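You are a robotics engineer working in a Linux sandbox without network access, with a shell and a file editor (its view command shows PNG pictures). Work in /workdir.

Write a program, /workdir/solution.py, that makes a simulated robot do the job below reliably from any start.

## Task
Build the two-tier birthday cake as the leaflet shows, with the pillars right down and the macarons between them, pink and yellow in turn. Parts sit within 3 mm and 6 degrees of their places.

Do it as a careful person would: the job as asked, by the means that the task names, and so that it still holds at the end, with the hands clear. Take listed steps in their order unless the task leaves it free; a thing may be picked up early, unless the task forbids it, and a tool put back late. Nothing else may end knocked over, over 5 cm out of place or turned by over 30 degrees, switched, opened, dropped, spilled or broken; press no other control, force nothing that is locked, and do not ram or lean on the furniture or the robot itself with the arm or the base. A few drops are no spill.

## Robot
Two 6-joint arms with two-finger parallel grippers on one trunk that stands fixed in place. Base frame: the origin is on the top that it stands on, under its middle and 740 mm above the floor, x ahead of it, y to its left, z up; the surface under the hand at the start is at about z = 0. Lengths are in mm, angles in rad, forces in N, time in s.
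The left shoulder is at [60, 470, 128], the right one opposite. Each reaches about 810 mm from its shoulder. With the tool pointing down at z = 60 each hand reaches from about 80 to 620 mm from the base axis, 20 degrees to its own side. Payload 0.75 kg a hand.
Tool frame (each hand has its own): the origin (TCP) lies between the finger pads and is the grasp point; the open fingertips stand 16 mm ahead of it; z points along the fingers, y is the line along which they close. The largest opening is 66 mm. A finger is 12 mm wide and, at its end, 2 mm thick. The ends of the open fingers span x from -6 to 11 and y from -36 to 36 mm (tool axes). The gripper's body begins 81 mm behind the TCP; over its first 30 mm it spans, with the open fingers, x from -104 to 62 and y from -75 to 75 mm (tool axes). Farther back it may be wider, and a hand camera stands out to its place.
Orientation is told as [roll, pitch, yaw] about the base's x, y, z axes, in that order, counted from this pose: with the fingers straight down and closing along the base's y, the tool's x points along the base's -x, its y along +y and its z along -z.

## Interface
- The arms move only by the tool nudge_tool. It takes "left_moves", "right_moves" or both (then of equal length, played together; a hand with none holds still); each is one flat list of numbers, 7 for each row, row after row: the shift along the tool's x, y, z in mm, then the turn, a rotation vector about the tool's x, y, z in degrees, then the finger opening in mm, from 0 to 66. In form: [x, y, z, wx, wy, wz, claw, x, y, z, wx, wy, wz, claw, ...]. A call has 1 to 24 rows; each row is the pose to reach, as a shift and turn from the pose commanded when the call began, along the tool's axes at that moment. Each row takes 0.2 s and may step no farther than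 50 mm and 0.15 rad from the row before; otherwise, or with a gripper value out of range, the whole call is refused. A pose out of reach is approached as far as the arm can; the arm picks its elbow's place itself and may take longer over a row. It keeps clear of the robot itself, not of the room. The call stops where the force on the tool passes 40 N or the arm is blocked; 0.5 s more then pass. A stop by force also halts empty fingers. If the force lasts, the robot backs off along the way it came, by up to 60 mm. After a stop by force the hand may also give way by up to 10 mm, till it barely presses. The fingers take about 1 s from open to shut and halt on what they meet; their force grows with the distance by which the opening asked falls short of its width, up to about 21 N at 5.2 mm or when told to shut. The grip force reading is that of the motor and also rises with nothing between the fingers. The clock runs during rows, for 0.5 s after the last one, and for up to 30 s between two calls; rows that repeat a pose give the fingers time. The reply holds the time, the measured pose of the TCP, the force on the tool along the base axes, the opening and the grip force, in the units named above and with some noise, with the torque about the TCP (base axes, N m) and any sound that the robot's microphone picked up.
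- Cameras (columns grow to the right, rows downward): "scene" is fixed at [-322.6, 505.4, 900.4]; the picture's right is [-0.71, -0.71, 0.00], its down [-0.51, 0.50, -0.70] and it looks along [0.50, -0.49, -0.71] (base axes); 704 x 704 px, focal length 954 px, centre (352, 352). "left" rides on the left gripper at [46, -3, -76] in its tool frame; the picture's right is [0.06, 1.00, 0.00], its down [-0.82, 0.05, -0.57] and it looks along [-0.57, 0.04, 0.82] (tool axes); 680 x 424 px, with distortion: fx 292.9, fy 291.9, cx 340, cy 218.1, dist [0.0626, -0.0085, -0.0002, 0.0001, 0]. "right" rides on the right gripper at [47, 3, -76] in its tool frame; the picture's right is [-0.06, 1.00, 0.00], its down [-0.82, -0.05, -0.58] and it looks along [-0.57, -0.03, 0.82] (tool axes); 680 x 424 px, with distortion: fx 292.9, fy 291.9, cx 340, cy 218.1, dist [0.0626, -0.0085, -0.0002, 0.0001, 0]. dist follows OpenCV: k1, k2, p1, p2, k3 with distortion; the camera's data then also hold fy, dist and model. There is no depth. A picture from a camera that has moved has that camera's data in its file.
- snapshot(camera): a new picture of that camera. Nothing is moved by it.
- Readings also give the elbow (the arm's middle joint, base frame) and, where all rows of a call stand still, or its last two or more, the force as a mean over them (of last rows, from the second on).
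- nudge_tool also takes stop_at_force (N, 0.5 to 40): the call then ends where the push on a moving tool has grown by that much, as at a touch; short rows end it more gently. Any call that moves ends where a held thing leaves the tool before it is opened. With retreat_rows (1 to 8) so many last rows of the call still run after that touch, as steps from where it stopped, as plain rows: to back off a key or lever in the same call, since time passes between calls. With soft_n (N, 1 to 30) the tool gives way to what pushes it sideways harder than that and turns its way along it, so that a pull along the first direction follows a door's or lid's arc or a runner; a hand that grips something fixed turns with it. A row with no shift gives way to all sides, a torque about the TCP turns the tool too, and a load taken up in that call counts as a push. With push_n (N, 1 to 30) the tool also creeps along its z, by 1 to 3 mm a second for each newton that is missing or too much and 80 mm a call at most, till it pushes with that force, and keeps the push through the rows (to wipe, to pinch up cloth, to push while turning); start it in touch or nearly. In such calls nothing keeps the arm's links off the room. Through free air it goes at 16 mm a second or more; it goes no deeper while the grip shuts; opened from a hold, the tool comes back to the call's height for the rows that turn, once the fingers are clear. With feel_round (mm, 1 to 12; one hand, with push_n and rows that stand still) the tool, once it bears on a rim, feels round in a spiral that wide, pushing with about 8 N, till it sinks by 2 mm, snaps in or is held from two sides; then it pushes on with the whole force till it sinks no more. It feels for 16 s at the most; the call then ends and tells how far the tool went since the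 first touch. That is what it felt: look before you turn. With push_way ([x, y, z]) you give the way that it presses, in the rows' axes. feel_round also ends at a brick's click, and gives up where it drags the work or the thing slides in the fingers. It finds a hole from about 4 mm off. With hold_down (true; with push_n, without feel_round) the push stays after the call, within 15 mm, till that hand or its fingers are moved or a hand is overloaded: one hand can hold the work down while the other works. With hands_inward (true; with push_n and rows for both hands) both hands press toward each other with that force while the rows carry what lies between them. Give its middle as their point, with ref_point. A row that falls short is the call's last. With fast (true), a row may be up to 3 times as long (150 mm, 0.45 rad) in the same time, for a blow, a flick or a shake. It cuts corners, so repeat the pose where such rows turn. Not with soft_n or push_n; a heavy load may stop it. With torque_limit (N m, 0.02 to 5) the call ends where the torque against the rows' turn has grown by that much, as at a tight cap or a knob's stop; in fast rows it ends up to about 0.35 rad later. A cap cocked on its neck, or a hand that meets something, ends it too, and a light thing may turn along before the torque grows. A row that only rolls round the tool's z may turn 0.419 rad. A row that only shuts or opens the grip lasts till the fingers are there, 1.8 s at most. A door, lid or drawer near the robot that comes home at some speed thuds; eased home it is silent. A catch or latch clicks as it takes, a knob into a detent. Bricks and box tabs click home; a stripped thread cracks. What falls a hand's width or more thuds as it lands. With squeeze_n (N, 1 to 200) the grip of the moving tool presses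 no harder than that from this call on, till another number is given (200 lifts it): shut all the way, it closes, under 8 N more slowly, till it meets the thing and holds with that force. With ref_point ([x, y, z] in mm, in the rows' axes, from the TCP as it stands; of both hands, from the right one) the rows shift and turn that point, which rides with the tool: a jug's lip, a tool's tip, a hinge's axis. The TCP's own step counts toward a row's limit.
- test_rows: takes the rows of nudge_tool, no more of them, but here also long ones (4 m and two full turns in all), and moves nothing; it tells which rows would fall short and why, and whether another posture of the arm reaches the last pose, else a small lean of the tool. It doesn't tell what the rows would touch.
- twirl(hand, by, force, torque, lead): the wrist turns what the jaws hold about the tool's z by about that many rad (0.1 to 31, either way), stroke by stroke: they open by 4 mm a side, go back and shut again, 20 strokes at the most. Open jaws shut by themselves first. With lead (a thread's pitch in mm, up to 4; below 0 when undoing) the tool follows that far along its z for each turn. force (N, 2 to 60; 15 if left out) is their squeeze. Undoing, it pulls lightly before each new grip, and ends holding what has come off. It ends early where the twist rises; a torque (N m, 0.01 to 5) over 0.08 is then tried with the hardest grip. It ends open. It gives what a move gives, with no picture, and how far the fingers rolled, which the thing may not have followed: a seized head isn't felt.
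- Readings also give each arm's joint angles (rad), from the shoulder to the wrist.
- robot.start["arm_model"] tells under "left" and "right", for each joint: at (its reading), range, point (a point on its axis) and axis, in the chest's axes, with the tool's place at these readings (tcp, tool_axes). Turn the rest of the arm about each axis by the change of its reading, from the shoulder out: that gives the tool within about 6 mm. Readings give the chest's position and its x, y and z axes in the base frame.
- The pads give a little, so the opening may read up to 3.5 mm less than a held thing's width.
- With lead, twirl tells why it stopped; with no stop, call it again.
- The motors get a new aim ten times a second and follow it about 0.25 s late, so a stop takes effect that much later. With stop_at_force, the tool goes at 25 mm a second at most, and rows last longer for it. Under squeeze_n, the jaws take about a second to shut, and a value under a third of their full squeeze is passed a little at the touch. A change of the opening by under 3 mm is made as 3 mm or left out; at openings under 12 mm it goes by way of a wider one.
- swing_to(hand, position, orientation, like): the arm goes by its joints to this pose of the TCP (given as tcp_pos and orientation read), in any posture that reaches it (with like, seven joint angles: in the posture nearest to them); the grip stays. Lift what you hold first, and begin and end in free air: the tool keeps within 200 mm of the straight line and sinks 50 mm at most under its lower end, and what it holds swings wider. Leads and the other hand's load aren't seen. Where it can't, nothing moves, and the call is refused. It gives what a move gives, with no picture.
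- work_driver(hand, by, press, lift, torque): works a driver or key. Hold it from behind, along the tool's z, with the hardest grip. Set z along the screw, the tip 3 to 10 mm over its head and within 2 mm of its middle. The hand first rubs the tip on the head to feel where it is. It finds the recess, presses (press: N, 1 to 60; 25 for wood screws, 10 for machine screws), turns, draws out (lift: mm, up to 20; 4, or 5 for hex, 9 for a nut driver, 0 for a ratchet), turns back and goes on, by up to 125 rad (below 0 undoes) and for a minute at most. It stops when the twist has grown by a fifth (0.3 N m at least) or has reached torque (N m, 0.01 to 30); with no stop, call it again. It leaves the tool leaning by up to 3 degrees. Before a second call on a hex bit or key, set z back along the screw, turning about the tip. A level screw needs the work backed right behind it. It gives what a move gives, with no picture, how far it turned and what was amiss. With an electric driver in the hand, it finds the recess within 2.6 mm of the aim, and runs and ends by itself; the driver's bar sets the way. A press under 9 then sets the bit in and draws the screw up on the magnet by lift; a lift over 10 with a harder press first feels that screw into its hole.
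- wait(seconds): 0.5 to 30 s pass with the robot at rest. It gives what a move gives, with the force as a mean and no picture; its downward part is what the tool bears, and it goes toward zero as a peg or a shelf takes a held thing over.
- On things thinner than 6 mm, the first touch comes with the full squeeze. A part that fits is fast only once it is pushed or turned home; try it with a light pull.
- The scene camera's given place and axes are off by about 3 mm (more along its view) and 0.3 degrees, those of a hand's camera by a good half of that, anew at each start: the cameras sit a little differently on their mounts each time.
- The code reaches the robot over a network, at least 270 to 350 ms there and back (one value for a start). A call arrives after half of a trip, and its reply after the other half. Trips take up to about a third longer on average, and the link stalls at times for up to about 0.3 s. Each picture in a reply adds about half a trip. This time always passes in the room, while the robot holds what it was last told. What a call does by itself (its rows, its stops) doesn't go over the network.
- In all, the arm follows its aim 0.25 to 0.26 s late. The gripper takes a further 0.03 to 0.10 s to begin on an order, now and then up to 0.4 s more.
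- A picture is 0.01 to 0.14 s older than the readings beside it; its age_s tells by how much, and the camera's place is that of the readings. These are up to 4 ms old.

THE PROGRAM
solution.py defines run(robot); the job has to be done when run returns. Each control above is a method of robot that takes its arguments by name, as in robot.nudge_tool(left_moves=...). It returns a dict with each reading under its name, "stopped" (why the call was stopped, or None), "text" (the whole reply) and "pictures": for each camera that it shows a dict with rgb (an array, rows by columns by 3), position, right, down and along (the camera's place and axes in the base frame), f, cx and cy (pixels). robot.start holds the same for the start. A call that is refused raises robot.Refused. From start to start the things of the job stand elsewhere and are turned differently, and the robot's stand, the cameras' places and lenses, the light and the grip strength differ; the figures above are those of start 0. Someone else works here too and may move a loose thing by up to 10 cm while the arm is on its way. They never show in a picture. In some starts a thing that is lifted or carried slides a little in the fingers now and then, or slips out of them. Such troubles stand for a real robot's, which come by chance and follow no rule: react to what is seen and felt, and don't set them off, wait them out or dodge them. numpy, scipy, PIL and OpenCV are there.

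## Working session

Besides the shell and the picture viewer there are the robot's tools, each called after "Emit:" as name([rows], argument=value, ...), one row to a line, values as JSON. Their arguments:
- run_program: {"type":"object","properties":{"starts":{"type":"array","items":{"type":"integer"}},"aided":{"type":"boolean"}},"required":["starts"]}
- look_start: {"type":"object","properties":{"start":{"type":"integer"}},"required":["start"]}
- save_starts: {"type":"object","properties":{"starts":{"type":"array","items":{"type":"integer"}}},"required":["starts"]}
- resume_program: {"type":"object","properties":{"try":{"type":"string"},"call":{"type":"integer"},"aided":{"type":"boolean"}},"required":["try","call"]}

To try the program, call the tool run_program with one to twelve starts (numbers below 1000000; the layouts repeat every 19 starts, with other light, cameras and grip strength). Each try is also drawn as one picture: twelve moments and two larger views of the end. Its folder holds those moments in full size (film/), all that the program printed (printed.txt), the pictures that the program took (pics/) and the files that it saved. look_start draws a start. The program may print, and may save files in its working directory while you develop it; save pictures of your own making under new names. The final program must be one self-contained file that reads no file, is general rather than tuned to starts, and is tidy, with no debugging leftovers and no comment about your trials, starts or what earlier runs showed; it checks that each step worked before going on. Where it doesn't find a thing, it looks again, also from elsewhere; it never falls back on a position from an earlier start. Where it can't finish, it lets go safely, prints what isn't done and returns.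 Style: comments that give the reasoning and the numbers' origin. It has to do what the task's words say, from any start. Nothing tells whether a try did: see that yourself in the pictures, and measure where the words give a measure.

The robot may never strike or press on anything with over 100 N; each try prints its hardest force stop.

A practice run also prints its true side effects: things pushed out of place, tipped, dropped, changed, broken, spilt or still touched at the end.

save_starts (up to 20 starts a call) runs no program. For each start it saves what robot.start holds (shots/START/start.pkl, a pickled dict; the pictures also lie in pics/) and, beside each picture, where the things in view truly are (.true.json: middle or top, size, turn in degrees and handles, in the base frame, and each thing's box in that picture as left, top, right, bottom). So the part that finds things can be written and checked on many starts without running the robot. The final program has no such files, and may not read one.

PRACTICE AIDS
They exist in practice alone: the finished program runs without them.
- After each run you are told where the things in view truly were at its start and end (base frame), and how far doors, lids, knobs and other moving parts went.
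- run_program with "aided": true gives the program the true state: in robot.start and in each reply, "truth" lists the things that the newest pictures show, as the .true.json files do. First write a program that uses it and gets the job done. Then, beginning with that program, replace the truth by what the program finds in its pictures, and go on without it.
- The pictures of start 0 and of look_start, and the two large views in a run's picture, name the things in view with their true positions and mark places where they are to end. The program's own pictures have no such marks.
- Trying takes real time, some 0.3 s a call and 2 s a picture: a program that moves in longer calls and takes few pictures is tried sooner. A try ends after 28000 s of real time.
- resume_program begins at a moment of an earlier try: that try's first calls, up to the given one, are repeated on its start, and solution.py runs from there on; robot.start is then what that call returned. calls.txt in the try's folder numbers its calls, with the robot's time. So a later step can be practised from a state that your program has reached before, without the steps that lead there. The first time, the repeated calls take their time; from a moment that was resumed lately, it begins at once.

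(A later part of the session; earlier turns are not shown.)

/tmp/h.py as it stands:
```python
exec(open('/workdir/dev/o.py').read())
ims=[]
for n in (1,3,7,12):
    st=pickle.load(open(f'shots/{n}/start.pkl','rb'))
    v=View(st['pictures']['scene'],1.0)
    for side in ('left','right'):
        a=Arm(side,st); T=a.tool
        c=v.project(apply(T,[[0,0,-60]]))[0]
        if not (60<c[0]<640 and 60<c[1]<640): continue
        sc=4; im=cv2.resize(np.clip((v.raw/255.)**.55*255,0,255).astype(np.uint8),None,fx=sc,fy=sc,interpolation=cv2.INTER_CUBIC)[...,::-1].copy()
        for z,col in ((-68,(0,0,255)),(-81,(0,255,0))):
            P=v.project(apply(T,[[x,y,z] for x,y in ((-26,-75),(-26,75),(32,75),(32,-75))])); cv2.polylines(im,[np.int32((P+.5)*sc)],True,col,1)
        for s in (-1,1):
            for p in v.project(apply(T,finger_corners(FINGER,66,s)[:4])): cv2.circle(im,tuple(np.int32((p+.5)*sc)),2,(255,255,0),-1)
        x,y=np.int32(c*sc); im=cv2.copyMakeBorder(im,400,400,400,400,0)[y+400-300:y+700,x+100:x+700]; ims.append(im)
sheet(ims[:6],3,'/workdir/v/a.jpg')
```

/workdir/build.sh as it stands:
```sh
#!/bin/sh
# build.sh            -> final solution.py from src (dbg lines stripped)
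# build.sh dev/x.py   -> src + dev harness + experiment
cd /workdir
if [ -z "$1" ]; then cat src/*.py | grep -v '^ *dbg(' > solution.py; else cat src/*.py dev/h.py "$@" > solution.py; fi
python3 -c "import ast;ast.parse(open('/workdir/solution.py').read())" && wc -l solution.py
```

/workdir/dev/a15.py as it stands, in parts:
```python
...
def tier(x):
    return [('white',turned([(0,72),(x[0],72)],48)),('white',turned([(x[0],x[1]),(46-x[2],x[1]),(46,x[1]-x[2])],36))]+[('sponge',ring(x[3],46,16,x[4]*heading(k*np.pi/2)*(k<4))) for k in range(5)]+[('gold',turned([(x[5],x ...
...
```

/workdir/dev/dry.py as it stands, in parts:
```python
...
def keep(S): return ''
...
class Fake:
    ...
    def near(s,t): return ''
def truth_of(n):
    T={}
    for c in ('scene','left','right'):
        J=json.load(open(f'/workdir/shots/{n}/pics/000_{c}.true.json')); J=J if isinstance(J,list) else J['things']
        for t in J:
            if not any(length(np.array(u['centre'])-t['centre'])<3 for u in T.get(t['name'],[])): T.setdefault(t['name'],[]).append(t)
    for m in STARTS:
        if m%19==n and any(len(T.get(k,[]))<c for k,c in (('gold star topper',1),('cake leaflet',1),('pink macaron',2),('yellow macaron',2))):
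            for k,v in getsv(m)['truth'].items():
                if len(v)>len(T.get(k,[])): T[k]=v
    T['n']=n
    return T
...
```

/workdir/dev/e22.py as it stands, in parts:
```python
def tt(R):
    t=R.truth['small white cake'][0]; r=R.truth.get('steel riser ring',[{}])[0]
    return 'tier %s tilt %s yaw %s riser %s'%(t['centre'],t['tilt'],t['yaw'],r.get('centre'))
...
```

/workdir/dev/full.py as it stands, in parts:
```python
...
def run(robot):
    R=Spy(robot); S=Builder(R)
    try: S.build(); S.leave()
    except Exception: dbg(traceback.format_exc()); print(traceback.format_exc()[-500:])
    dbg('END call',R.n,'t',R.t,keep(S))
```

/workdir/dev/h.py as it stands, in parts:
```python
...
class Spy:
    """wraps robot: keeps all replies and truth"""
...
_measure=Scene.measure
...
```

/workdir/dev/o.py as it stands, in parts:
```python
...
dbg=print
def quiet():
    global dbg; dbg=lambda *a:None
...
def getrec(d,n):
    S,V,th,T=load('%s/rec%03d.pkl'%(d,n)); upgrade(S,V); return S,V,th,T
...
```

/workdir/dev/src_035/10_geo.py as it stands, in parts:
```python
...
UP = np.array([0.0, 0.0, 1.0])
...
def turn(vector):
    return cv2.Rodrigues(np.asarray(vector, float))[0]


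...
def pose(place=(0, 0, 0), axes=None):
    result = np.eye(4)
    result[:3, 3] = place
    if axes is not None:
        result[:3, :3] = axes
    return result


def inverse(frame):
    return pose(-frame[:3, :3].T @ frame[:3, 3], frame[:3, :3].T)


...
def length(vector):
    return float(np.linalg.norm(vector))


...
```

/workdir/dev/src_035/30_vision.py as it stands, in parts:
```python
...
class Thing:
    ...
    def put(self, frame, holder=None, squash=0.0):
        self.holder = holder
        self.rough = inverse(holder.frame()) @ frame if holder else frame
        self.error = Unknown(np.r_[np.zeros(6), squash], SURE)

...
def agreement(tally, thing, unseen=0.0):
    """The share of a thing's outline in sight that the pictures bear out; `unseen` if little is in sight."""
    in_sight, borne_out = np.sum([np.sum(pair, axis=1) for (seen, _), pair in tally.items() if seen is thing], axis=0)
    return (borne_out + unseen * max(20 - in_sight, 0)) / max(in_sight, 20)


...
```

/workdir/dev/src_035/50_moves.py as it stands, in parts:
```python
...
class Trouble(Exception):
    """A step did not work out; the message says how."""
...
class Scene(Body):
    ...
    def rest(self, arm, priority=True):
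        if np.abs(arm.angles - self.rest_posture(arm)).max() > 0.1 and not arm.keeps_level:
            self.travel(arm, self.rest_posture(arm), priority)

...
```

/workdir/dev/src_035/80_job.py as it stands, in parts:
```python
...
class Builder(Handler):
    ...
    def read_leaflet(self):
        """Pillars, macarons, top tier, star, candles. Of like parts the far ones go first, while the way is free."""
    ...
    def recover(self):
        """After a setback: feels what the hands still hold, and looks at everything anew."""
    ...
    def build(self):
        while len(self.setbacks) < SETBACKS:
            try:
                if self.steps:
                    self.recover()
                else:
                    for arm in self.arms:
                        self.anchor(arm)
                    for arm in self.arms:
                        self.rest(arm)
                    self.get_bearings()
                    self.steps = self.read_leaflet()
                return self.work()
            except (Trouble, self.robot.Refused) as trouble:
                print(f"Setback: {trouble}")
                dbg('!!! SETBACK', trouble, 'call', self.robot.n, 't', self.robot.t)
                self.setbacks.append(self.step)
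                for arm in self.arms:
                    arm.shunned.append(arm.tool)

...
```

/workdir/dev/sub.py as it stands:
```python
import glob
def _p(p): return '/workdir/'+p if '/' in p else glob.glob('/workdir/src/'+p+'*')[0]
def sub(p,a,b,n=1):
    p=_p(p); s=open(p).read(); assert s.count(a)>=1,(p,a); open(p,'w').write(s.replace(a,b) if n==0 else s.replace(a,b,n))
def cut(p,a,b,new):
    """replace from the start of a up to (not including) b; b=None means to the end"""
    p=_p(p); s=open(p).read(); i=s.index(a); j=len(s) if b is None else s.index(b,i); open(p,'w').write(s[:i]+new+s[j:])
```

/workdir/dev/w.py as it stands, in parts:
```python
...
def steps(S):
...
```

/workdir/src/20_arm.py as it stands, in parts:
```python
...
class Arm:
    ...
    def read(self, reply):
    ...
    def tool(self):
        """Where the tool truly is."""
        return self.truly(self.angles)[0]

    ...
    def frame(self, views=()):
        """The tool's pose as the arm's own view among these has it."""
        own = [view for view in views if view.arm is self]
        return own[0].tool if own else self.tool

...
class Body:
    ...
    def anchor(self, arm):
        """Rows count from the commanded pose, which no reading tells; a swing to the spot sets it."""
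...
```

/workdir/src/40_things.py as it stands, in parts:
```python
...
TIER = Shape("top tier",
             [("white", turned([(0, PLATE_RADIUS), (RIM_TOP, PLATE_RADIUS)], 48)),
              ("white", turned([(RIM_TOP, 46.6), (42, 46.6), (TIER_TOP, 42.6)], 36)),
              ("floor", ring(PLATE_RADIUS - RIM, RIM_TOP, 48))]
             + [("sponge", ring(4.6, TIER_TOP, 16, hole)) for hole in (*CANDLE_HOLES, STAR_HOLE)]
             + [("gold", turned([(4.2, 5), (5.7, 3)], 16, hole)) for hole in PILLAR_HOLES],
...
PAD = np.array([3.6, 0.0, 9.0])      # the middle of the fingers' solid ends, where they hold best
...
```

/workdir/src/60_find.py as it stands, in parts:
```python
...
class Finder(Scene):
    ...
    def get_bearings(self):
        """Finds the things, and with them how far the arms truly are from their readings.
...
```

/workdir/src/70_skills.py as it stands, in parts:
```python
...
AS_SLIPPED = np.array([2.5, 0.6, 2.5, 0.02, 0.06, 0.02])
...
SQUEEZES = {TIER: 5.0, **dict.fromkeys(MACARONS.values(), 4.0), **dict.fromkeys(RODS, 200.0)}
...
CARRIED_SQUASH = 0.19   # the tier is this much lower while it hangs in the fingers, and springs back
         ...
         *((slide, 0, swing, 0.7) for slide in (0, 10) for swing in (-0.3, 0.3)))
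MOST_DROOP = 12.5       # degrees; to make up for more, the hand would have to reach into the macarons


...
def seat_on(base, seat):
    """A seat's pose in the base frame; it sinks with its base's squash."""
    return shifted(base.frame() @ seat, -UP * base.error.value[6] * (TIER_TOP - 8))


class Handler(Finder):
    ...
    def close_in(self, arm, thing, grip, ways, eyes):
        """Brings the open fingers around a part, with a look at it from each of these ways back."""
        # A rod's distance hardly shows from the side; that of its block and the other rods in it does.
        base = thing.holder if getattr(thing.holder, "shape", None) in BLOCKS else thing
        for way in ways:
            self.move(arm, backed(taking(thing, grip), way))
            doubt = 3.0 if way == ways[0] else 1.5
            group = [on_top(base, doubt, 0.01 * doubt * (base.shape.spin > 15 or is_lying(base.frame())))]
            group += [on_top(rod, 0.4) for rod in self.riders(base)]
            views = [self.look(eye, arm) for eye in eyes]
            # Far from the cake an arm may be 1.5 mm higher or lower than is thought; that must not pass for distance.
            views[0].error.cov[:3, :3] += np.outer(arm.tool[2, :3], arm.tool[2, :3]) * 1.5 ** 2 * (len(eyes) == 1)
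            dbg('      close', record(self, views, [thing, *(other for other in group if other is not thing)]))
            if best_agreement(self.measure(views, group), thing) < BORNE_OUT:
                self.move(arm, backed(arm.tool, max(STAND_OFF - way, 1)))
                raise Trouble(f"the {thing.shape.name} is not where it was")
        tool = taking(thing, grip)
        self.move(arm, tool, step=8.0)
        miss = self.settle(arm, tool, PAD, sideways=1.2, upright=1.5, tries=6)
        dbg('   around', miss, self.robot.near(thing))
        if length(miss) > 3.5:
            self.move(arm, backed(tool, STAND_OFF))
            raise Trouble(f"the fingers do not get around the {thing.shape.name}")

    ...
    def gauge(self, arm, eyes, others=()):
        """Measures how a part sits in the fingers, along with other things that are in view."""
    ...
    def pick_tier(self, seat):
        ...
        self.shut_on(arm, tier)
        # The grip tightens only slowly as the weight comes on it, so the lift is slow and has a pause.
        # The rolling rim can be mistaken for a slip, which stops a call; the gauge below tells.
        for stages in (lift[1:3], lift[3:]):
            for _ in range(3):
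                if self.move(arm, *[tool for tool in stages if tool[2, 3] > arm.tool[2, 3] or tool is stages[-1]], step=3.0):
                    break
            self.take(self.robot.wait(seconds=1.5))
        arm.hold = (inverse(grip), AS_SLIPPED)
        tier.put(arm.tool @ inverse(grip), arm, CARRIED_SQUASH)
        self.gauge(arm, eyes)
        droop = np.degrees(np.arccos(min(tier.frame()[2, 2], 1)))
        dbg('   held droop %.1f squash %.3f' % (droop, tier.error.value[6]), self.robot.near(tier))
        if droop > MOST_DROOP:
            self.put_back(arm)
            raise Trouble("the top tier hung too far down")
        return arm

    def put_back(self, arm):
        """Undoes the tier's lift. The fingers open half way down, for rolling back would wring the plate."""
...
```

```bash
cd /workdir && export OMP_NUM_THREADS=1 OPENBLAS_NUM_THREADS=1 && cat > /tmp/a.py <<'E'
import re,glob
exec(open('/workdir/dev/o.py').read()); quiet()
for d in sorted(glob.glob('/workdir/runs/03[35]_*')):
    for blk in open(d+'/dbg.txt').read().split('PICK tier')[1:]:
        blk=blk.split('!!!')[0].split('=== ')[0]
        c=[int(n) for n in re.findall(r'close rec(\d+)',blk)]; dr=re.search(r'held droop (\S+) .*?tilt (\d+)',blk); gp=re.search(r'gap (\S+)',blk)
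        if len(c)<2 or not dr: continue
        out=[]
        for extra in (0,1.5):
            S,V,th,T=getrec(d,c[1]); arm=V[0].arm
            V[0].error.cov[:3,:3]+=np.outer(arm.tool[2,:3],arm.tool[2,:3])*extra**2
            ta=_measure(S,V,th); rel=(V[0].tool@pose([0,0,30]))[:3,3]-th[0].place
            out.append([length(rel[:2]),rel[2],agreement(ta,th[0])])
        print(d[-11:],arm.side,len(V),'droop',dr.group(1),'true',dr.group(2),'gap',gp.group(1),np.array(out[0]),np.array(out[1])-out[0], re.search(r'around (\[.*?\])',blk).group(1))
E
python3 /tmp/a.py
```

```text
033_start39 right 2 droop 6.4 true 6 gap 12.6 [70.15  6.61  0.85] [ 0.15  0.1  -0.01] [0.38 0.6  0.91]
033_start47 right 2 droop 0.9 true 1 gap 9.8 [70.58  7.68  0.88] [-0.01 -0.01  0.  ] [-0.07  0.34  0.1 ]
033_start48 right 2 droop 1.2 true 1 gap 10.7 [69.99  8.1   0.85] [ 0.11  0.04 -0.  ] [ 0.43 -0.33  1.02]
033_start50 right 2 droop 1.6 true 1 gap 10.3 [69.37  5.27  0.85] [-0.   -0.01 -0.  ] [-0.52 -0.24 -0.75]
033_start51 right 2 droop 10.6 true 9 gap 13.6 [66.62  9.94  0.88] [0.06 0.02 0.  ] [ 1.34 -2.08  0.65]
033_start52 right 2 droop 1.2 true 0 gap 10.6 [70.04  7.92  0.87] [ 0.   -0.01  0.01] [ 0.23 -0.05 -0.73]
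033_start54 right 2 droop 8.1 true 8 gap 13.3 [69.1   8.8   0.86] [-0.12 -0.1   0.  ] [-0.07  0.31  0.34]
033_start56 right 2 droop 4.3 true 4 gap 11.7 [71.31  7.75  0.86] [0.19 0.17 0.  ] [-0.43 -0.54 -0.08]
035_start57 right 2 droop 1.2 true 1 gap 10.6 [72.02  7.39  0.85] [-0.13  0.05  0.  ] [ 0.66 -0.5   0.31]
035_start58 right 2 droop 1.6 true 1 gap 10.6 [71.54  6.37  0.83] [0.24 0.15 0.  ] [0.44 0.34 0.94]
035_start59 right 2 droop 0.9 true 1 gap 10.3 [68.17  6.6   0.84] [-0.06 -0.04 -0.  ] [-0.91 -0.05  0.42]
035_start60 right 2 droop 8.9 true 9 gap 13.4 [70.67  7.63  0.88] [ 0.03  0.04 -0.  ] [ 0.17  0.41 -0.37]
035_start61 right 2 droop 0.9 true 0 gap 10.2 [69.75  8.27  0.82] [ 0.05  0.02 -0.  ] [-1.12  0.27 -1.19]
035_start62 right 2 droop 22.9 true 25 gap 18.3 [69.42  6.93  0.85] [0.42 0.28 0.01] [-0.1  -0.44  0.63]
035_start63 right 2 droop 6.4 true 7 gap 12.5 [69.49  7.98  0.87] [-0.01 -0.01 -0.  ] [ 0.   -0.62  1.1 ]
035_start64 right 2 droop 1.9 true 2 gap 10.9 [70.59  8.75  0.87] [0.39 0.26 0.  ] [ 0.23 -0.15  0.66]
035_start65 right 2 droop 1.1 true 1 gap 10.7 [70.23  8.43  0.83] [ 0.89  0.5  -0.  ] [0.27 0.03 0.27]
035_start68 right 2 droop 1.5 true 1 gap 10.8 [71.1   8.29  0.86] [ 0.12  0.07 -0.  ] [ 0.61 -0.08  0.75]
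035_start70 right 2 droop 5.4 true 5 gap 12.2 [72.22  8.02  0.88] [0.05 0.09 0.  ] [-0.28 -0.28 -0.08]
035_start72 right 2 droop 2.1 true 7 gap 12.6 [68.26  8.23  0.86] [0.19 0.09 0.  ] [-0.14  0.66 -1.36]
```

```bash
cd /workdir && python3 - <<'E'
exec(open('/workdir/dev/sub.py').read())
sub('70_',' * 1.5 ** 2 * (len(eyes) == 1)',' * 1.5 ** 2')
sub('70_','''        arm.hold = (inverse(grip), AS_SLIPPED)
        tier.put(arm.tool @ inverse(grip), arm, CARRIED_SQUASH)
        self.gauge(arm, eyes)
        droop = np.degrees(np.arccos(min(tier.frame()[2, 2], 1)))
        dbg('   held droop %.1f squash %.3f' % (droop, tier.error.value[6]), self.robot.near(tier))
        if droop > MOST_DROOP:
            self.put_back(arm)
            raise Trouble("the top tier hung too far down")
        return arm
''','''        droop = DROOP_PER_MM * max(arm.read_gap - LEVEL_GAP, 0)
        dbg('   held droop %.1f gap %.1f' % (np.degrees(droop), arm.read_gap))
        if droop > MOST_DROOP:
            self.put_back(arm)
            raise Trouble("the top tier hung too far down")
        hinge = arm.tool[:3, :3].T @ np.cross(UP, arm.tool[:3, 2])
        arm.hold = (pose(PAD, turn(hinge * droop)) @ pose(-PAD) @ inverse(grip), AS_SLIPPED)
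        tier.put(arm.tool @ arm.hold[0], arm, CARRIED_SQUASH)
        self.gauge(arm, eyes)
        dbg('   seen droop %.1f squash %.3f' % (np.degrees(np.arccos(min(tier.frame()[2, 2], 1))), tier.error.value[6]), self.robot.near(tier))
        return arm
''')
sub('70_','''MOST_DROOP = 12.5       # degrees; to make up for more, the hand would have to reach into the macarons
''','''# A drooping plate pries the fingers apart: they read LEVEL_GAP if it is level, and its rim is 20 mm deep in them.
LEVEL_GAP, DROOP_PER_MM = 10.3, 1 / 20
MOST_DROOP = np.radians(12.5)      # to make up for more, the hand would have to reach into the macarons
''')
E
cat > dev/e23.py <<'E'
def run(robot):
    R=Spy(robot); S=Builder(R)
    def state(tag):
        T=R.truth
        dbg('STATE',tag,'tier',[(t['centre'],t['tilt'],t['yaw'],t['size']) for t in T.get('small white cake',[])],'riser',[(t['centre'],t['tilt']) for t in T.get('steel riser ring',[])],'known',S.tier in S.things,R.near(S.tier))
    try:
        for arm in S.arms: S.anchor(arm)
        for arm in S.arms: S.rest(arm)
        S.get_bearings(); S.steps=S.read_leaflet(); S.step=step=S.steps[8]; state('start')
        dbg('leaflet',S.stock[1].place,R.truth.get('cake leaflet'))
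        for sq in (3.8,4.2,5.0):
            SQUEEZES[TIER]=sq
            try:
                arm=S.pick_tier(seat_on(step.base,step.seat)); dbg('HELD',sq); S.put_back(arm)
            except Trouble as t:
                dbg('!!! SETBACK',sq,t)
                for arm in S.arms: arm.shunned.append(arm.tool)
            S.recover(); state('after %.1f'%sq); dbg(keep(S))
    except Exception: dbg(traceback.format_exc()); print(traceback.format_exc()[-500:])
    dbg('END call',R.n,'t',R.t,keep(S))
E
./build.sh dev/e23.py
```

```text
2265 solution.py
```

Emit:
run_program(starts=[62,61,63,57,59,60,64,65], aided=true)

```text
start 62: the program ran to its end; ended at 482 s after 193 calls; force stops 0; side effects: none; picture: runs/039_start62/film.png
truly, at the start (base frame, mm): large blue cake middle [223.0, 12.0, 35.0], turned -90.0 degrees; white cake pillar middle [133.0, 321.0, 59.0], turned -60.0 degrees; white cake pillar middle [156.0, 282.0, 59.0], turned -60.0 degrees; white cake pillar middle [179.0, 243.0, 59.0], turned -60.0 degrees; white cake pillar middle [202.0, 204.0, 59.0], turned -60.0 degrees; pink macaron middle [119.0, -168.0, 11.0], turned -81.0 degrees; yellow macaron middle [236.0, -153.0, 11.0], turned 92.0 degrees; pink macaron middle [61.0, -297.0, 11.0], turned -10.0 degrees; yellow macaron middle [289.0, -360.0, 11.0], turned -66.0 degrees; small white cake middle [277.0, -246.0, 69.0], turned -93.0 degrees; red candle middle [283.0, 365.0, 45.0], turned -85.0 degrees; red candle middle [286.0, 326.0, 45.0], turned -85.0 degrees; red candle middle [293.0, 246.0, 45.0], turned -85.0 degrees; red candle middle [297.0, 206.0, 45.0], turned -85.0 degrees; gold star topper middle [393.0, 118.0, 6.0], turned -39.0 degrees; cake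 leaflet middle [544.0, -50.0, 133.0], turned -89.0 degrees
truly, at the end (base frame, mm): large blue cake middle [223.0, 12.0, 35.0], turned -90.0 degrees; white cake pillar middle [133.0, 321.0, 59.0], turned -60.0 degrees; white cake pillar middle [156.0, 282.0, 59.0], turned -60.0 degrees; white cake pillar middle [179.0, 243.0, 59.0], turned -60.0 degrees; white cake pillar middle [202.0, 204.0, 59.0], turned -60.0 degrees; pink macaron middle [119.0, -168.0, 11.0], turned -81.0 degrees; yellow macaron middle [236.0, -153.0, 11.0], turned 92.0 degrees; pink macaron middle [61.0, -297.0, 11.0], turned -10.0 degrees; yellow macaron middle [289.0, -360.0, 11.0], turned -66.0 degrees; small white cake middle [276.0, -262.0, 69.0], turned -92.0 degrees; red candle middle [283.0, 365.0, 45.0], turned -85.0 degrees; red candle middle [286.0, 326.0, 45.0], turned -85.0 degrees; red candle middle [293.0, 246.0, 45.0], turned -85.0 degrees; red candle middle [297.0, 206.0, 45.0], turned -85.0 degrees; gold star topper middle [393.0, 118.0, 6.0], turned -39.0 degrees; steel riser ring middle [278.0, -263.0, 25.0], turned -92.0 degrees

start 61: the program ran to its end; ended at 470 s after 196 calls; force stops 0; side effects: none; picture: runs/039_start61/film.png
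truly, at the start (base frame, mm): large blue cake middle [368.0, 6.0, 35.0], turned -96.0 degrees; white cake pillar middle [318.0, 321.0, 59.0], turned -85.0 degrees; white cake pillar middle [322.0, 276.0, 59.0], turned -85.0 degrees; white cake pillar middle [325.0, 232.0, 59.0], turned -85.0 degrees; white cake pillar middle [329.0, 187.0, 59.0], turned -85.0 degrees; pink macaron middle [137.0, -96.0, 11.0], turned -107.0 degrees; yellow macaron middle [203.0, -185.0, 11.0], turned -84.0 degrees; pink macaron middle [381.0, -388.0, 11.0], turned 115.0 degrees; yellow macaron middle [270.0, -257.0, 11.0], turned -82.0 degrees; small white cake middle [370.0, -272.0, 69.0], turned -71.0 degrees; red candle middle [422.0, 332.0, 45.0], turned -82.0 degrees; red candle middle [428.0, 293.0, 45.0], turned -82.0 degrees; red candle middle [439.0, 213.0, 45.0], turned -82.0 degrees; red candle middle [445.0, 174.0, 45.0], turned -82.0 degrees; gold star topper middle [304.0, 435.0, 6.0], turned -116.0 degrees; steel riser ring middle [370.0, -272.0, 25.0], turned -71.0 degrees
truly, at the end (base frame, mm): large blue cake middle [368.0, 6.0, 35.0], turned -96.0 degrees; white cake pillar middle [318.0, 321.0, 59.0], turned -85.0 degrees; white cake pillar middle [322.0, 276.0, 59.0], turned -85.0 degrees; white cake pillar middle [325.0, 232.0, 59.0], turned -85.0 degrees; white cake pillar middle [329.0, 187.0, 59.0], turned -85.0 degrees; pink macaron middle [137.0, -96.0, 11.0], turned -107.0 degrees; yellow macaron middle [203.0, -185.0, 11.0], turned -84.0 degrees; pink macaron middle [381.0, -388.0, 11.0], turned 115.0 degrees; yellow macaron middle [270.0, -257.0, 11.0], turned -82.0 degrees; small white cake middle [374.0, -285.0, 69.0], turned -72.0 degrees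; red candle middle [422.0, 332.0, 45.0], turned -82.0 degrees; red candle middle [428.0, 293.0, 45.0], turned -82.0 degrees; red candle middle [439.0, 213.0, 45.0], turned -82.0 degrees; red candle middle [445.0, 174.0, 45.0], turned -82.0 degrees; gold star topper middle [304.0, 435.0, 6.0], turned -116.0 degrees; steel riser ring middle [375.0, -283.0, 25.0], turned -69.0 degrees

start 63: the program ran to its end; ended at 411 s after 162 calls; force stops 0; side effects: none; picture: runs/039_start63/film.png
truly, at the start (base frame, mm): large blue cake middle [364.0, -35.0, 35.0], turned -86.0 degrees; white cake pillar middle [331.0, 317.0, 59.0], turned -101.0 degrees; white cake pillar middle [323.0, 272.0, 59.0], turned -101.0 degrees; white cake pillar middle [314.0, 228.0, 59.0], turned -101.0 degrees; white cake pillar middle [306.0, 184.0, 59.0], turned -101.0 degrees; pink macaron middle [164.0, -135.0, 11.0], turned -165.0 degrees; yellow macaron middle [301.0, -239.0, 11.0], turned -99.0 degrees; pink macaron middle [303.0, -451.0, 11.0], turned -94.0 degrees; yellow macaron middle [172.0, -341.0, 11.0], turned -64.0 degrees; small white cake middle [384.0, -292.0, 69.0], turned -96.0 degrees; red candle middle [432.0, 297.0, 45.0], turned -82.0 degrees; red candle middle [438.0, 257.0, 45.0], turned -82.0 degrees; red candle middle [450.0, 178.0, 45.0], turned -82.0 degrees; red candle middle [455.0, 139.0, 45.0], turned -82.0 degrees; gold star topper middle [230.0, 171.0, 6.0], turned -5.0 degrees; pillar block middle [318.0, 250.0, 18.0], turned -101.0 degrees
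truly, at the end (base frame, mm): large blue cake middle [364.0, -35.0, 35.0], turned -86.0 degrees; white cake pillar middle [331.0, 317.0, 59.0], turned -101.0 degrees; white cake pillar middle [323.0, 272.0, 59.0], turned -101.0 degrees; white cake pillar middle [314.0, 228.0, 59.0], turned -101.0 degrees; white cake pillar middle [306.0, 184.0, 59.0], turned -101.0 degrees; pink macaron middle [164.0, -135.0, 11.0], turned -165.0 degrees; yellow macaron middle [301.0, -239.0, 11.0], turned -99.0 degrees; pink macaron middle [303.0, -451.0, 11.0], turned -94.0 degrees; yellow macaron middle [172.0, -341.0, 11.0], turned -64.0 degrees; small white cake middle [385.0, -293.0, 72.0], turned -96.0 degrees; red candle middle [432.0, 297.0, 45.0], turned -82.0 degrees; red candle middle [438.0, 257.0, 45.0], turned -82.0 degrees; red candle middle [450.0, 178.0, 45.0], turned -82.0 degrees; red candle middle [455.0, 139.0, 45.0], turned -82.0 degrees; gold star topper middle [230.0, 171.0, 6.0], turned -5.0 degrees; steel riser ring middle [382.0, -302.0, 25.0], turned -96.0 degrees

start 57: the program ran to its end; ended at 461 s after 191 calls; force stops 0; side effects: none; picture: runs/039_start57/film.png
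truly, at the start (base frame, mm): large blue cake middle [265.0, -46.0, 35.0], turned -90.0 degrees; white cake pillar middle [96.0, 230.0, 59.0], turned -125.0 degrees; white cake pillar middle [70.0, 193.0, 59.0], turned -125.0 degrees; white cake pillar middle [44.0, 156.0, 59.0], turned -125.0 degrees; white cake pillar middle [18.0, 119.0, 59.0], turned -125.0 degrees; pink macaron middle [67.0, -107.0, 11.0], turned -16.0 degrees; yellow macaron middle [204.0, -205.0, 11.0], turned -86.0 degrees; pink macaron middle [261.0, -478.0, 11.0], turned -76.0 degrees; yellow macaron middle [214.0, -386.0, 11.0], turned 76.0 degrees; small white cake middle [299.0, -274.0, 69.0], turned -106.0 degrees; red candle middle [327.0, 275.0, 45.0], turned -64.0 degrees; red candle middle [345.0, 239.0, 45.0], turned -64.0 degrees; red candle middle [380.0, 167.0, 45.0], turned -64.0 degrees; red candle middle [398.0, 131.0, 45.0], turned -64.0 degrees; gold star topper middle [211.0, 407.0, 6.0], turned 178.0 degrees; candle block middle [363.0, 203.0, 13.0], turned -64.0 degrees
truly, at the end (base frame, mm): large blue cake middle [232.0, 49.0, 35.0], turned -89.0 degrees; white cake pillar middle [96.0, 230.0, 59.0], turned -125.0 degrees; white cake pillar middle [70.0, 193.0, 59.0], turned -125.0 degrees; white cake pillar middle [44.0, 156.0, 59.0], turned -125.0 degrees; white cake pillar middle [18.0, 119.0, 59.0], turned -125.0 degrees; pink macaron middle [67.0, -107.0, 11.0], turned -16.0 degrees; yellow macaron middle [204.0, -205.0, 11.0], turned -86.0 degrees; pink macaron middle [261.0, -479.0, 11.0], turned -76.0 degrees; yellow macaron middle [214.0, -386.0, 11.0], turned 76.0 degrees; small white cake middle [281.0, -281.0, 72.0], turned -103.0 degrees;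 red candle middle [327.0, 275.0, 45.0], turned -64.0 degrees; red candle middle [345.0, 239.0, 45.0], turned -64.0 degrees; red candle middle [380.0, 167.0, 45.0], turned -64.0 degrees; red candle middle [398.0, 131.0, 45.0], turned -64.0 degrees; gold star topper middle [211.0, 407.0, 6.0], turned 178.0 degrees; steel riser ring middle [290.0, -280.0, 25.0], turned -106.0 degrees

start 59: the program ran to its end; ended at 475 s after 192 calls; force stops 0; side effects: none; picture: runs/039_start59/film.png
truly, at the start (base frame, mm): large blue cake middle [292.0, -92.0, 35.0], turned 86.0 degrees; white cake pillar middle [302.0, 218.0, 59.0], turned -84.0 degrees; white cake pillar middle [307.0, 174.0, 59.0], turned -84.0 degrees; white cake pillar middle [312.0, 129.0, 59.0], turned -84.0 degrees; white cake pillar middle [317.0, 84.0, 59.0], turned -84.0 degrees; pink macaron middle [260.0, -258.0, 11.0], turned -117.0 degrees; yellow macaron middle [357.0, -297.0, 11.0], turned -61.0 degrees; pink macaron middle [197.0, -382.0, 11.0], turned -125.0 degrees; yellow macaron middle [281.0, -448.0, 11.0], turned -112.0 degrees; small white cake middle [380.0, -386.0, 69.0], turned -110.0 degrees; red candle middle [398.0, 249.0, 45.0], turned -86.0 degrees; red candle middle [401.0, 209.0, 45.0], turned -86.0 degrees; red candle middle [406.0, 129.0, 45.0], turned -86.0 degrees; red candle middle [409.0, 89.0, 45.0], turned -86.0 degrees; gold star topper middle [491.0, -70.0, 6.0], turned 39.0 degrees; pillar block middle [309.0, 151.0, 18.0], turned -84.0 degrees
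truly, at the end (base frame, mm): large blue cake middle [292.0, -92.0, 35.0], turned 86.0 degrees; white cake pillar middle [302.0, 218.0, 59.0], turned -84.0 degrees; white cake pillar middle [307.0, 174.0, 59.0], turned -84.0 degrees; white cake pillar middle [312.0, 129.0, 59.0], turned -84.0 degrees; white cake pillar middle [317.0, 84.0, 59.0], turned -84.0 degrees; pink macaron middle [260.0, -258.0, 11.0], turned -117.0 degrees; yellow macaron middle [357.0, -297.0, 11.0], turned -61.0 degrees; pink macaron middle [197.0, -382.0, 11.0], turned -125.0 degrees; yellow macaron middle [281.0, -448.0, 11.0], turned -112.0 degrees; small white cake middle [375.0, -384.0, 69.0], turned -108.0 degrees; red candle middle [398.0, 249.0, 45.0], turned -86.0 degrees; red candle middle [401.0, 209.0, 45.0], turned -86.0 degrees; red candle middle [406.0, 129.0, 45.0], turned -86.0 degrees; red candle middle [409.0, 89.0, 45.0], turned -86.0 degrees; gold star topper middle [491.0, -70.0, 6.0], turned 39.0 degrees; steel riser ring middle [374.0, -389.0, 25.0], turned -111.0 degrees

start 60: the program ran to its end; ended at 478 s after 193 calls; force stops 0; side effects: none; picture: runs/039_start60/film.png
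truly, at the start (base frame, mm): large blue cake middle [328.0, 19.0, 35.0], turned -87.0 degrees; white cake pillar middle [191.0, 356.0, 59.0], turned -99.0 degrees; white cake pillar middle [184.0, 312.0, 59.0], turned -99.0 degrees; white cake pillar middle [176.0, 267.0, 59.0], turned -99.0 degrees; white cake pillar middle [169.0, 223.0, 59.0], turned -99.0 degrees; pink macaron middle [94.0, -97.0, 11.0], turned -152.0 degrees; yellow macaron middle [136.0, -255.0, 11.0], turned -123.0 degrees; pink macaron middle [268.0, -364.0, 11.0], turned -86.0 degrees; yellow macaron middle [210.0, -200.0, 11.0], turned -115.0 degrees; small white cake middle [315.0, -212.0, 69.0], turned -92.0 degrees; red candle middle [290.0, 344.0, 45.0], turned -90.0 degrees; red candle middle [291.0, 304.0, 45.0], turned -90.0 degrees; red candle middle [291.0, 224.0, 45.0], turned -90.0 degrees; red candle middle [291.0, 184.0, 45.0], turned -90.0 degrees; gold star topper middle [433.0, 282.0, 6.0], turned -87.0 degrees; candle block middle [291.0, 264.0, 13.0], turned -90.0 degrees
truly, at the end (base frame, mm): large blue cake middle [328.0, 19.0, 35.0], turned -87.0 degrees; white cake pillar middle [191.0, 356.0, 59.0], turned -99.0 degrees; white cake pillar middle [184.0, 312.0, 59.0], turned -99.0 degrees; white cake pillar middle [176.0, 267.0, 59.0], turned -99.0 degrees; white cake pillar middle [169.0, 223.0, 59.0], turned -99.0 degrees; pink macaron middle [94.0, -97.0, 11.0], turned -152.0 degrees; yellow macaron middle [136.0, -255.0, 11.0], turned -123.0 degrees; pink macaron middle [268.0, -364.0, 11.0], turned -86.0 degrees; yellow macaron middle [210.0, -200.0, 11.0], turned -115.0 degrees; small white cake middle [304.0, -216.0, 69.0], turned -96.0 degrees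; red candle middle [290.0, 344.0, 45.0], turned -90.0 degrees; red candle middle [291.0, 304.0, 45.0], turned -90.0 degrees; red candle middle [291.0, 224.0, 45.0], turned -90.0 degrees; red candle middle [291.0, 184.0, 45.0], turned -90.0 degrees; gold star topper middle [433.0, 282.0, 6.0], turned -87.0 degrees; pillar block middle [180.0, 289.0, 18.0], turned -99.0 degrees

start 64: the program ran to its end; ended at 466 s after 198 calls; force stops 0; side effects: none; picture: runs/039_start64/film.png
truly, at the start (base frame, mm): large blue cake middle [243.0, 63.0, 35.0], turned -94.0 degrees; white cake pillar middle [182.0, 365.0, 59.0], turned -74.0 degrees; white cake pillar middle [194.0, 321.0, 59.0], turned -74.0 degrees; white cake pillar middle [206.0, 278.0, 59.0], turned -74.0 degrees; white cake pillar middle [218.0, 235.0, 59.0], turned -74.0 degrees; pink macaron middle [146.0, -119.0, 11.0], turned -65.0 degrees; yellow macaron middle [210.0, -155.0, 11.0], turned -82.0 degrees; pink macaron middle [260.0, -353.0, 11.0], turned -49.0 degrees; yellow macaron middle [146.0, -215.0, 11.0], turned -157.0 degrees; small white cake middle [329.0, -174.0, 69.0], turned -70.0 degrees; red candle middle [337.0, 417.0, 45.0], turned -95.0 degrees; red candle middle [334.0, 377.0, 45.0], turned -95.0 degrees; red candle middle [327.0, 297.0, 45.0], turned -95.0 degrees; red candle middle [323.0, 257.0, 45.0], turned -95.0 degrees; gold star topper middle [429.0, 378.0, 6.0], turned -177.0 degrees; candle block middle [330.0, 337.0, 13.0], turned -95.0 degrees
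truly, at the end (base frame, mm): large blue cake middle [243.0, 63.0, 35.0], turned -94.0 degrees; white cake pillar middle [182.0, 365.0, 59.0], turned -74.0 degrees; white cake pillar middle [194.0, 321.0, 59.0], turned -74.0 degrees; white cake pillar middle [206.0, 278.0, 59.0], turned -74.0 degrees; white cake pillar middle [218.0, 235.0, 59.0], turned -74.0 degrees; pink macaron middle [146.0, -119.0, 11.0], turned -65.0 degrees; yellow macaron middle [210.0, -155.0, 11.0], turned -82.0 degrees; pink macaron middle [260.0, -353.0, 11.0], turned -49.0 degrees; yellow macaron middle [146.0, -215.0, 11.0], turned -157.0 degrees; small white cake middle [331.0, -181.0, 69.0], turned -66.0 degrees; red candle middle [337.0, 417.0, 45.0], turned -95.0 degrees; red candle middle [334.0, 377.0, 45.0], turned -95.0 degrees; red candle middle [327.0, 297.0, 45.0], turned -95.0 degrees; red candle middle [323.0, 257.0, 45.0], turned -95.0 degrees; gold star topper middle [429.0, 378.0, 6.0], turned -177.0 degrees; candle block middle [330.0, 337.0, 13.0], turned -95.0 degrees

start 65: the program ran to its end; ended at 488 s after 196 calls; force stops 0; side effects: none; picture: runs/039_start65/film.png
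truly, at the start (base frame, mm): large blue cake middle [310.0, 0.0, 35.0], turned -90.0 degrees; white cake pillar middle [169.0, 345.0, 59.0], turned -92.0 degrees; white cake pillar middle [168.0, 300.0, 59.0], turned -92.0 degrees; white cake pillar middle [166.0, 255.0, 59.0], turned -92.0 degrees; white cake pillar middle [164.0, 210.0, 59.0], turned -92.0 degrees; pink macaron middle [122.0, -129.0, 11.0], turned -169.0 degrees; yellow macaron middle [159.0, -238.0, 11.0], turned -95.0 degrees; pink macaron middle [119.0, -348.0, 11.0], turned -79.0 degrees; yellow macaron middle [210.0, -335.0, 11.0], turned -124.0 degrees; small white cake middle [329.0, -261.0, 69.0], turned -113.0 degrees; red candle middle [393.0, 324.0, 45.0], turned -117.0 degrees; red candle middle [375.0, 288.0, 45.0], turned -117.0 degrees; red candle middle [339.0, 217.0, 45.0], turned -117.0 degrees; red candle middle [321.0, 181.0, 45.0], turned -117.0 degrees; gold star topper middle [268.0, 311.0, 6.0], turned 163.0 degrees; candle block middle [357.0, 252.0, 13.0], turned -117.0 degrees
truly, at the end (base frame, mm): large blue cake middle [310.0, 0.0, 35.0], turned -90.0 degrees; white cake pillar middle [169.0, 345.0, 59.0], turned -92.0 degrees; white cake pillar middle [168.0, 300.0, 59.0], turned -92.0 degrees; white cake pillar middle [166.0, 255.0, 59.0], turned -92.0 degrees; white cake pillar middle [164.0, 210.0, 59.0], turned -92.0 degrees; pink macaron middle [122.0, -129.0, 11.0], turned -169.0 degrees; yellow macaron middle [159.0, -238.0, 11.0], turned -95.0 degrees; pink macaron middle [119.0, -348.0, 11.0], turned -79.0 degrees; yellow macaron middle [210.0, -335.0, 11.0], turned -124.0 degrees; small white cake middle [324.0, -270.0, 67.0], turned -114.0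 degrees; red candle middle [393.0, 324.0, 45.0], turned -117.0 degrees; red candle middle [375.0, 288.0, 45.0], turned -117.0 degrees; red candle middle [339.0, 217.0, 45.0], turned -117.0 degrees; red candle middle [321.0, 181.0, 45.0], turned -117.0 degrees; gold star topper middle [268.0, 311.0, 6.0], turned 163.0 degrees; steel riser ring middle [325.0, -270.0, 25.0], turned -113.0 degrees
```

```bash
cd /workdir && for d in runs/039_*; do echo "== $d"; grep -E 'STATE|held droop|seen droop|SETBACK|LOST|^leaflet|HELD|STOPPED|Trace|Error|MOVED large' $d/dbg.txt | cut -c1-250; done
```

```text
== runs/039_start57
STATE start tier [([299.0, -274.0, 69.0], 0, -106.0, [144.0, 144.0, 54.0])] riser [([299.0, -274.0, 25.0], 0)] known True TRUE [299.0, -274.0, 69.0] tilt 0 yaw -106.0 est-true [-3.1 -1.8  4. ]
leaflet [ 459.15 -138.4    -0.  ] [{'name': 'cake leaflet', 'centre': [552.0, -142.0, 133.0], 'size': [420.0, 193.0, 265.0], 'yaw': -93.0, 'tilt': 0, 'foot_top_z': [0.0, 265.0]}]
   ~~MOVED large blue cake [232.  49.  35.] by 101 call 51
   held droop 21.5 gap 17.8
!!! SETBACK 3.8 the top tier hung too far down
STATE after 3.8 tier [([291.0, -273.0, 69.0], 0, -108.0, [144.0, 144.0, 54.0])] riser [([292.0, -276.0, 25.0], 0)] known True TRUE [291.0, -273.0, 69.0] tilt 0 yaw -108.0 est-true [-2.1 -2.2  4. ]
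   held droop 7.4 gap 12.9
   seen droop 7.5 squash 0.160 TRUE [291.0, -276.0, 100.0] tilt 7 yaw -107.0 est-true [-1.6  0.5  4.9]
HELD 4.2
STATE after 4.2 tier [([290.0, -277.0, 69.0], 0, -107.0, [144.0, 144.0, 54.0])] riser [([292.0, -276.0, 25.0], 0)] known True TRUE [290.0, -277.0, 69.0] tilt 0 yaw -107.0 est-true [-2.7 -2.1  4. ]
   held droop 2.9 gap 11.3
   seen droop 3.4 squash 0.169 TRUE [291.0, -282.0, 104.0] tilt 3 yaw -107.0 est-true [-1.7  0.3  4.5]
HELD 5.0
STATE after 5.0 tier [([281.0, -281.0, 72.0], 6, -103.0, [144.0, 144.0, 54.0])] riser [([290.0, -280.0, 25.0], 0)] known True TRUE [281.0, -281.0, 72.0] tilt 6 yaw -103.0 est-true [-1.8 -2.   1. ]
== runs/039_start59
STATE start tier [([380.0, -386.0, 69.0], 0, -110.0, [144.0, 144.0, 54.0])] riser [([380.0, -386.0, 25.0], 0)] known True TRUE [380.0, -386.0, 69.0] tilt 0 yaw -110.0 est-true [2.7 2.1 4. ]
leaflet [569.79 -22.82   0.  ] None
   held droop 23.2 gap 18.4
!!! SETBACK 3.8 the top tier hung too far down
STATE after 3.8 tier [([381.0, -391.0, 69.0], 0, -109.0, [144.0, 144.0, 54.0])] riser [([379.0, -394.0, 25.0], 0)] known True TRUE [381.0, -391.0, 69.0] tilt 0 yaw -109.0 est-true [2.5 2.4 4. ]
   held droop 8.0 gap 13.1
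   seen droop 9.8 squash -0.012 TRUE [381.0, -389.0, 102.0] tilt 8 yaw -109.0 est-true [4.5 0.4 1.9]
HELD 4.2
STATE after 4.2 tier [([377.0, -389.0, 69.0], 0, -111.0, [144.0, 144.0, 54.0])] riser [([376.0, -391.0, 25.0], 0)] known True TRUE [377.0, -389.0, 69.0] tilt 0 yaw -111.0 est-true [2.8 2.2 4. ]
   held droop 2.6 gap 11.2
   seen droop 2.0 squash 0.175 TRUE [375.0, -387.0, 107.0] tilt 2 yaw -111.0 est-true [ 4.2 -0.5  3.9]
HELD 5.0
STATE after 5.0 tier [([375.0, -384.0, 69.0], 0, -108.0, [144.0, 144.0, 54.0])] riser [([374.0, -389.0, 25.0], 0)] known True TRUE [375.0, -384.0, 69.0] tilt 0 yaw -108.0 est-true [2.8 1.5 4. ]
== runs/039_start60
STATE start tier [([315.0, -212.0, 69.0], 0, -92.0, [144.0, 144.0, 54.0])] riser [([315.0, -212.0, 25.0], 0)] known True TRUE [315.0, -212.0, 69.0] tilt 0 yaw -92.0 est-true [ 3.5 -0.9  4. ]
leaflet [506.08 -55.81  -0.  ] [{'name': 'cake leaflet', 'centre': [594.0, -55.0, 133.0], 'size': [420.0, 193.0, 265.0], 'yaw': -89.0, 'tilt': 0, 'foot_top_z': [0.0, 265.0]}]
   held droop 24.1 gap 18.7
!!! SETBACK 3.8 the top tier hung too far down
STATE after 3.8 tier [([307.0, -208.0, 69.0], 0, -92.0, [144.0, 144.0, 54.0])] riser [([307.0, -204.0, 25.0], 0)] known True TRUE [307.0, -208.0, 69.0] tilt 0 yaw -92.0 est-true [ 3.6 -1.6  4. ]
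   held droop 24.1 gap 18.7
!!! SETBACK 4.2 the top tier hung too far down
STATE after 4.2 tier [([308.0, -216.0, 69.0], 0, -94.0, [144.0, 144.0, 54.0])] riser [([313.0, -217.0, 25.0], 0)] known True TRUE [308.0, -216.0, 69.0] tilt 0 yaw -94.0 est-true [ 2.9 -0.8  4. ]
   held droop 11.5 gap 14.3
   seen droop 10.9 squash 0.160 TRUE [306.0, -218.0, 97.0] tilt 11 yaw -95.0 est-true [ 4.3 -1.8  3.5]
HELD 5.0
STATE after 5.0 tier [([304.0, -216.0, 69.0], 0, -96.0, [144.0, 144.0, 54.0])] riser [([305.0, -216.0, 25.0], 0)] known True TRUE [304.0, -216.0, 69.0] tilt 0 yaw -96.0 est-true [ 2.6 -1.   4. ]
== runs/039_start61
STATE start tier [([370.0, -272.0, 69.0], 0, -71.0, [144.0, 144.0, 54.0])] riser [([370.0, -272.0, 25.0], 0)] known True TRUE [370.0, -272.0, 69.0] tilt 0 yaw -71.0 est-true [-0.8  0.9  4. ]
leaflet [535.41  45.48  -0.  ] [{'name': 'cake leaflet', 'centre': [627.0, 38.0, 133.0], 'size': [420.0, 193.0, 265.0], 'yaw': -94.0, 'tilt': 0, 'foot_top_z': [0.0, 265.0]}]
   held droop 6.0 gap 12.4
   seen droop 7.2 squash 0.196 TRUE [373.0, -275.0, 101.0] tilt 7 yaw -72.0 est-true [-1.7  1.3  5.5]
HELD 3.8
STATE after 3.8 tier [([370.0, -275.0, 69.0], 1, -72.0, [144.0, 144.0, 54.0])] riser [([371.0, -275.0, 25.0], 0)] known True TRUE [370.0, -275.0, 69.0] tilt 1 yaw -72.0 est-true [-0.2  0.4  4. ]
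   held droop 6.0 gap 12.4
   seen droop 8.0 squash 0.203 TRUE [372.0, -278.0, 100.0] tilt 7 yaw -73.0 est-true [-1.   1.5  3.7]
HELD 4.2
STATE after 4.2 tier [([372.0, -280.0, 69.0], 1, -72.0, [144.0, 144.0, 54.0])] riser [([372.0, -278.0, 25.0], 0)] known True TRUE [372.0, -280.0, 69.0] tilt 1 yaw -72.0 est-true [-0.   0.5  4. ]
   held droop 0.0 gap 10.2
   seen droop 1.7 squash 0.211 TRUE [376.0, -285.0, 105.0] tilt 1 yaw -73.0 est-true [-1.2  1.7  4.4]
HELD 5.0
STATE after 5.0 tier [([374.0, -285.0, 69.0], 1, -72.0, [144.0, 144.0, 54.0])] riser [([375.0, -283.0, 25.0], 0)] known True TRUE [374.0, -285.0, 69.0] tilt 1 yaw -72.0 est-true [-0.3  0.7  4. ]
== runs/039_start62
STATE start tier [([277.0, -246.0, 69.0], 0, -93.0, [144.0, 144.0, 54.0])] riser [([277.0, -246.0, 25.0], 0)] known True TRUE [277.0, -246.0, 69.0] tilt 0 yaw -93.0 est-true [-3.  -2.1  4. ]
leaflet [451.62 -53.7   -0.  ] [{'name': 'cake leaflet', 'centre': [544.0, -50.0, 133.0], 'size': [420.0, 193.0, 265.0], 'yaw': -89.0, 'tilt': 0, 'foot_top_z': [0.0, 265.0]}]
   held droop 24.4 gap 18.8
!!! SETBACK 3.8 the top tier hung too far down
STATE after 3.8 tier [([276.0, -252.0, 69.0], 0, -94.0, [144.0, 144.0, 54.0])] riser [([276.0, -255.0, 25.0], 0)] known True TRUE [276.0, -252.0, 69.0] tilt 0 yaw -94.0 est-true [-3.4 -2.5  4. ]
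   held droop 24.4 gap 18.8
!!! SETBACK 4.2 the top tier hung too far down
STATE after 4.2 tier [([275.0, -260.0, 69.0], 0, -93.0, [144.0, 144.0, 54.0])] riser [([280.0, -261.0, 25.0], 0)] known True TRUE [275.0, -260.0, 69.0] tilt 0 yaw -93.0 est-true [-2.8 -2.   4. ]
   held droop 7.4 gap 12.9
   seen droop 7.1 squash 0.166 TRUE [276.0, -260.0, 101.0] tilt 7 yaw -93.0 est-true [-1.9 -0.1  3.2]
HELD 5.0
STATE after 5.0 tier [([276.0, -262.0, 69.0], 0, -92.0, [144.0, 144.0, 54.0])] riser [([278.0, -263.0, 25.0], 0)] known True TRUE [276.0, -262.0, 69.0] tilt 0 yaw -92.0 est-true [-3.  -3.2  4. ]
== runs/039_start63
STATE start tier [([384.0, -292.0, 69.0], 0, -96.0, [144.0, 144.0, 54.0])] riser [([384.0, -292.0, 25.0], 0)] known True TRUE [384.0, -292.0, 69.0] tilt 0 yaw -96.0 est-true [5.4 1.7 4. ]
leaflet [534.14  24.    -0.  ] [{'name': 'cake leaflet', 'centre': [622.0, 15.0, 133.0], 'size': [420.0, 193.0, 265.0], 'yaw': -93.0, 'tilt': 0, 'foot_top_z': [0.0, 265.0]}]
   held droop 24.9 gap 19.0
!!! SETBACK 3.8 the top tier hung too far down
STATE after 3.8 tier [([385.0, -293.0, 72.0], 6, -96.0, [144.0, 144.0, 54.0])] riser [([382.0, -302.0, 25.0], 0)] known True TRUE [385.0, -293.0, 72.0] tilt 6 yaw -96.0 est-true [7.5 2.6 1. ]
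!!! SETBACK 4.2 the top tier is not where it was
STATE after 4.2 tier [([385.0, -293.0, 72.0], 6, -96.0, [144.0, 144.0, 54.0])] riser [([382.0, -302.0, 25.0], 0)] known True TRUE [385.0, -293.0, 72.0] tilt 6 yaw -96.0 est-true [6.6 1.9 1. ]
!!! SETBACK 5.0 the top tier is not where it was
STATE after 5.0 tier [([385.0, -293.0, 72.0], 6, -96.0, [144.0, 144.0, 54.0])] riser [([382.0, -302.0, 25.0], 0)] known True TRUE [385.0, -293.0, 72.0] tilt 6 yaw -96.0 est-true [5.8 1.1 1. ]
== runs/039_start64
STATE start tier [([329.0, -174.0, 69.0], 0, -70.0, [144.0, 144.0, 54.0])] riser [([329.0, -174.0, 25.0], 0)] known True TRUE [329.0, -174.0, 69.0] tilt 0 yaw -70.0 est-true [6.4 5.1 4. ]
leaflet [507.79 153.47  -0.  ] None
   held droop 5.4 gap 12.2
   seen droop 5.9 squash 0.160 TRUE [331.0, -176.0, 101.0] tilt 6 yaw -69.0 est-true [6.6 5.4 3.3]
HELD 3.8
   STOPPED stopped in row 18 (right hand): the held thing left the tool; the commanded pose is now the measured one 71
STATE after 3.8 tier [([330.0, -175.0, 69.0], 0, -69.0, [144.0, 144.0, 54.0])] riser [([329.0, -176.0, 25.0], 0)] known True TRUE [330.0, -175.0, 69.0] tilt 0 yaw -69.0 est-true [6.8 3.7 4. ]
   held droop 9.5 gap 13.6
   seen droop 9.6 squash 0.164 TRUE [330.0, -175.0, 97.0] tilt 9 yaw -68.0 est-true [6.1 5.3 3. ]
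HELD 4.2
STATE after 4.2 tier [([330.0, -178.0, 69.0], 0, -67.0, [144.0, 144.0, 54.0])] riser [([329.0, -177.0, 25.0], 0)] known True TRUE [330.0, -178.0, 69.0] tilt 0 yaw -67.0 est-true [7. 4. 4.]
   held droop 0.6 gap 10.5
   seen droop 1.1 squash 0.178 TRUE [331.0, -181.0, 108.0] tilt 0 yaw -67.0 est-true [7.2 5.7 2.3]
HELD 5.0
STATE after 5.0 tier [([331.0, -181.0, 69.0], 0, -66.0, [144.0, 144.0, 54.0])] riser [([329.0, -178.0, 25.0], 0)] known True TRUE [331.0, -181.0, 69.0] tilt 0 yaw -66.0 est-true [7.1 4.  4. ]
== runs/039_start65
STATE start tier [([329.0, -261.0, 69.0], 0, -113.0, [144.0, 144.0, 54.0])] riser [([329.0, -261.0, 25.0], 0)] known True TRUE [329.0, -261.0, 69.0] tilt 0 yaw -113.0 est-true [3.3 0.4 4. ]
leaflet [500.8   85.42   0.  ] [{'name': 'cake leaflet', 'centre': [589.0, 78.0, 133.0], 'size': [420.0, 193.0, 265.0], 'yaw': -96.0, 'tilt': 0, 'foot_top_z': [0.0, 265.0]}]
   held droop 23.5 gap 18.5
!!! SETBACK 3.8 the top tier hung too far down
STATE after 3.8 tier [([326.0, -266.0, 69.0], 0, -112.0, [144.0, 144.0, 54.0])] riser [([327.0, -269.0, 25.0], 0)] known True TRUE [326.0, -266.0, 69.0] tilt 0 yaw -112.0 est-true [ 3.4 -0.4  4. ]
   held droop 7.4 gap 12.9
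   seen droop 8.4 squash 0.190 TRUE [328.0, -267.0, 99.0] tilt 8 yaw -113.0 est-true [4.3 1.9 4. ]
HELD 4.2
STATE after 4.2 tier [([327.0, -271.0, 69.0], 0, -114.0, [144.0, 144.0, 54.0])] riser [([327.0, -270.0, 25.0], 0)] known True TRUE [327.0, -271.0, 69.0] tilt 0 yaw -114.0 est-true [ 3.1 -0.   4. ]
   held droop 0.0 gap 8.9
   seen droop 3.2 squash 0.370 TRUE [323.0, -270.0, 104.0] tilt 2 yaw -114.0 est-true [ 4.  -2.1  2.8]
HELD 5.0
STATE after 5.0 tier [([324.0, -270.0, 67.0], 1, -114.0, [144.0, 144.0, 54.0])] riser [([325.0, -270.0, 25.0], 0)] known True TRUE [324.0, -270.0, 67.0] tilt 1 yaw -114.0 est-true [ 3.2 -0.3  6. ]
```

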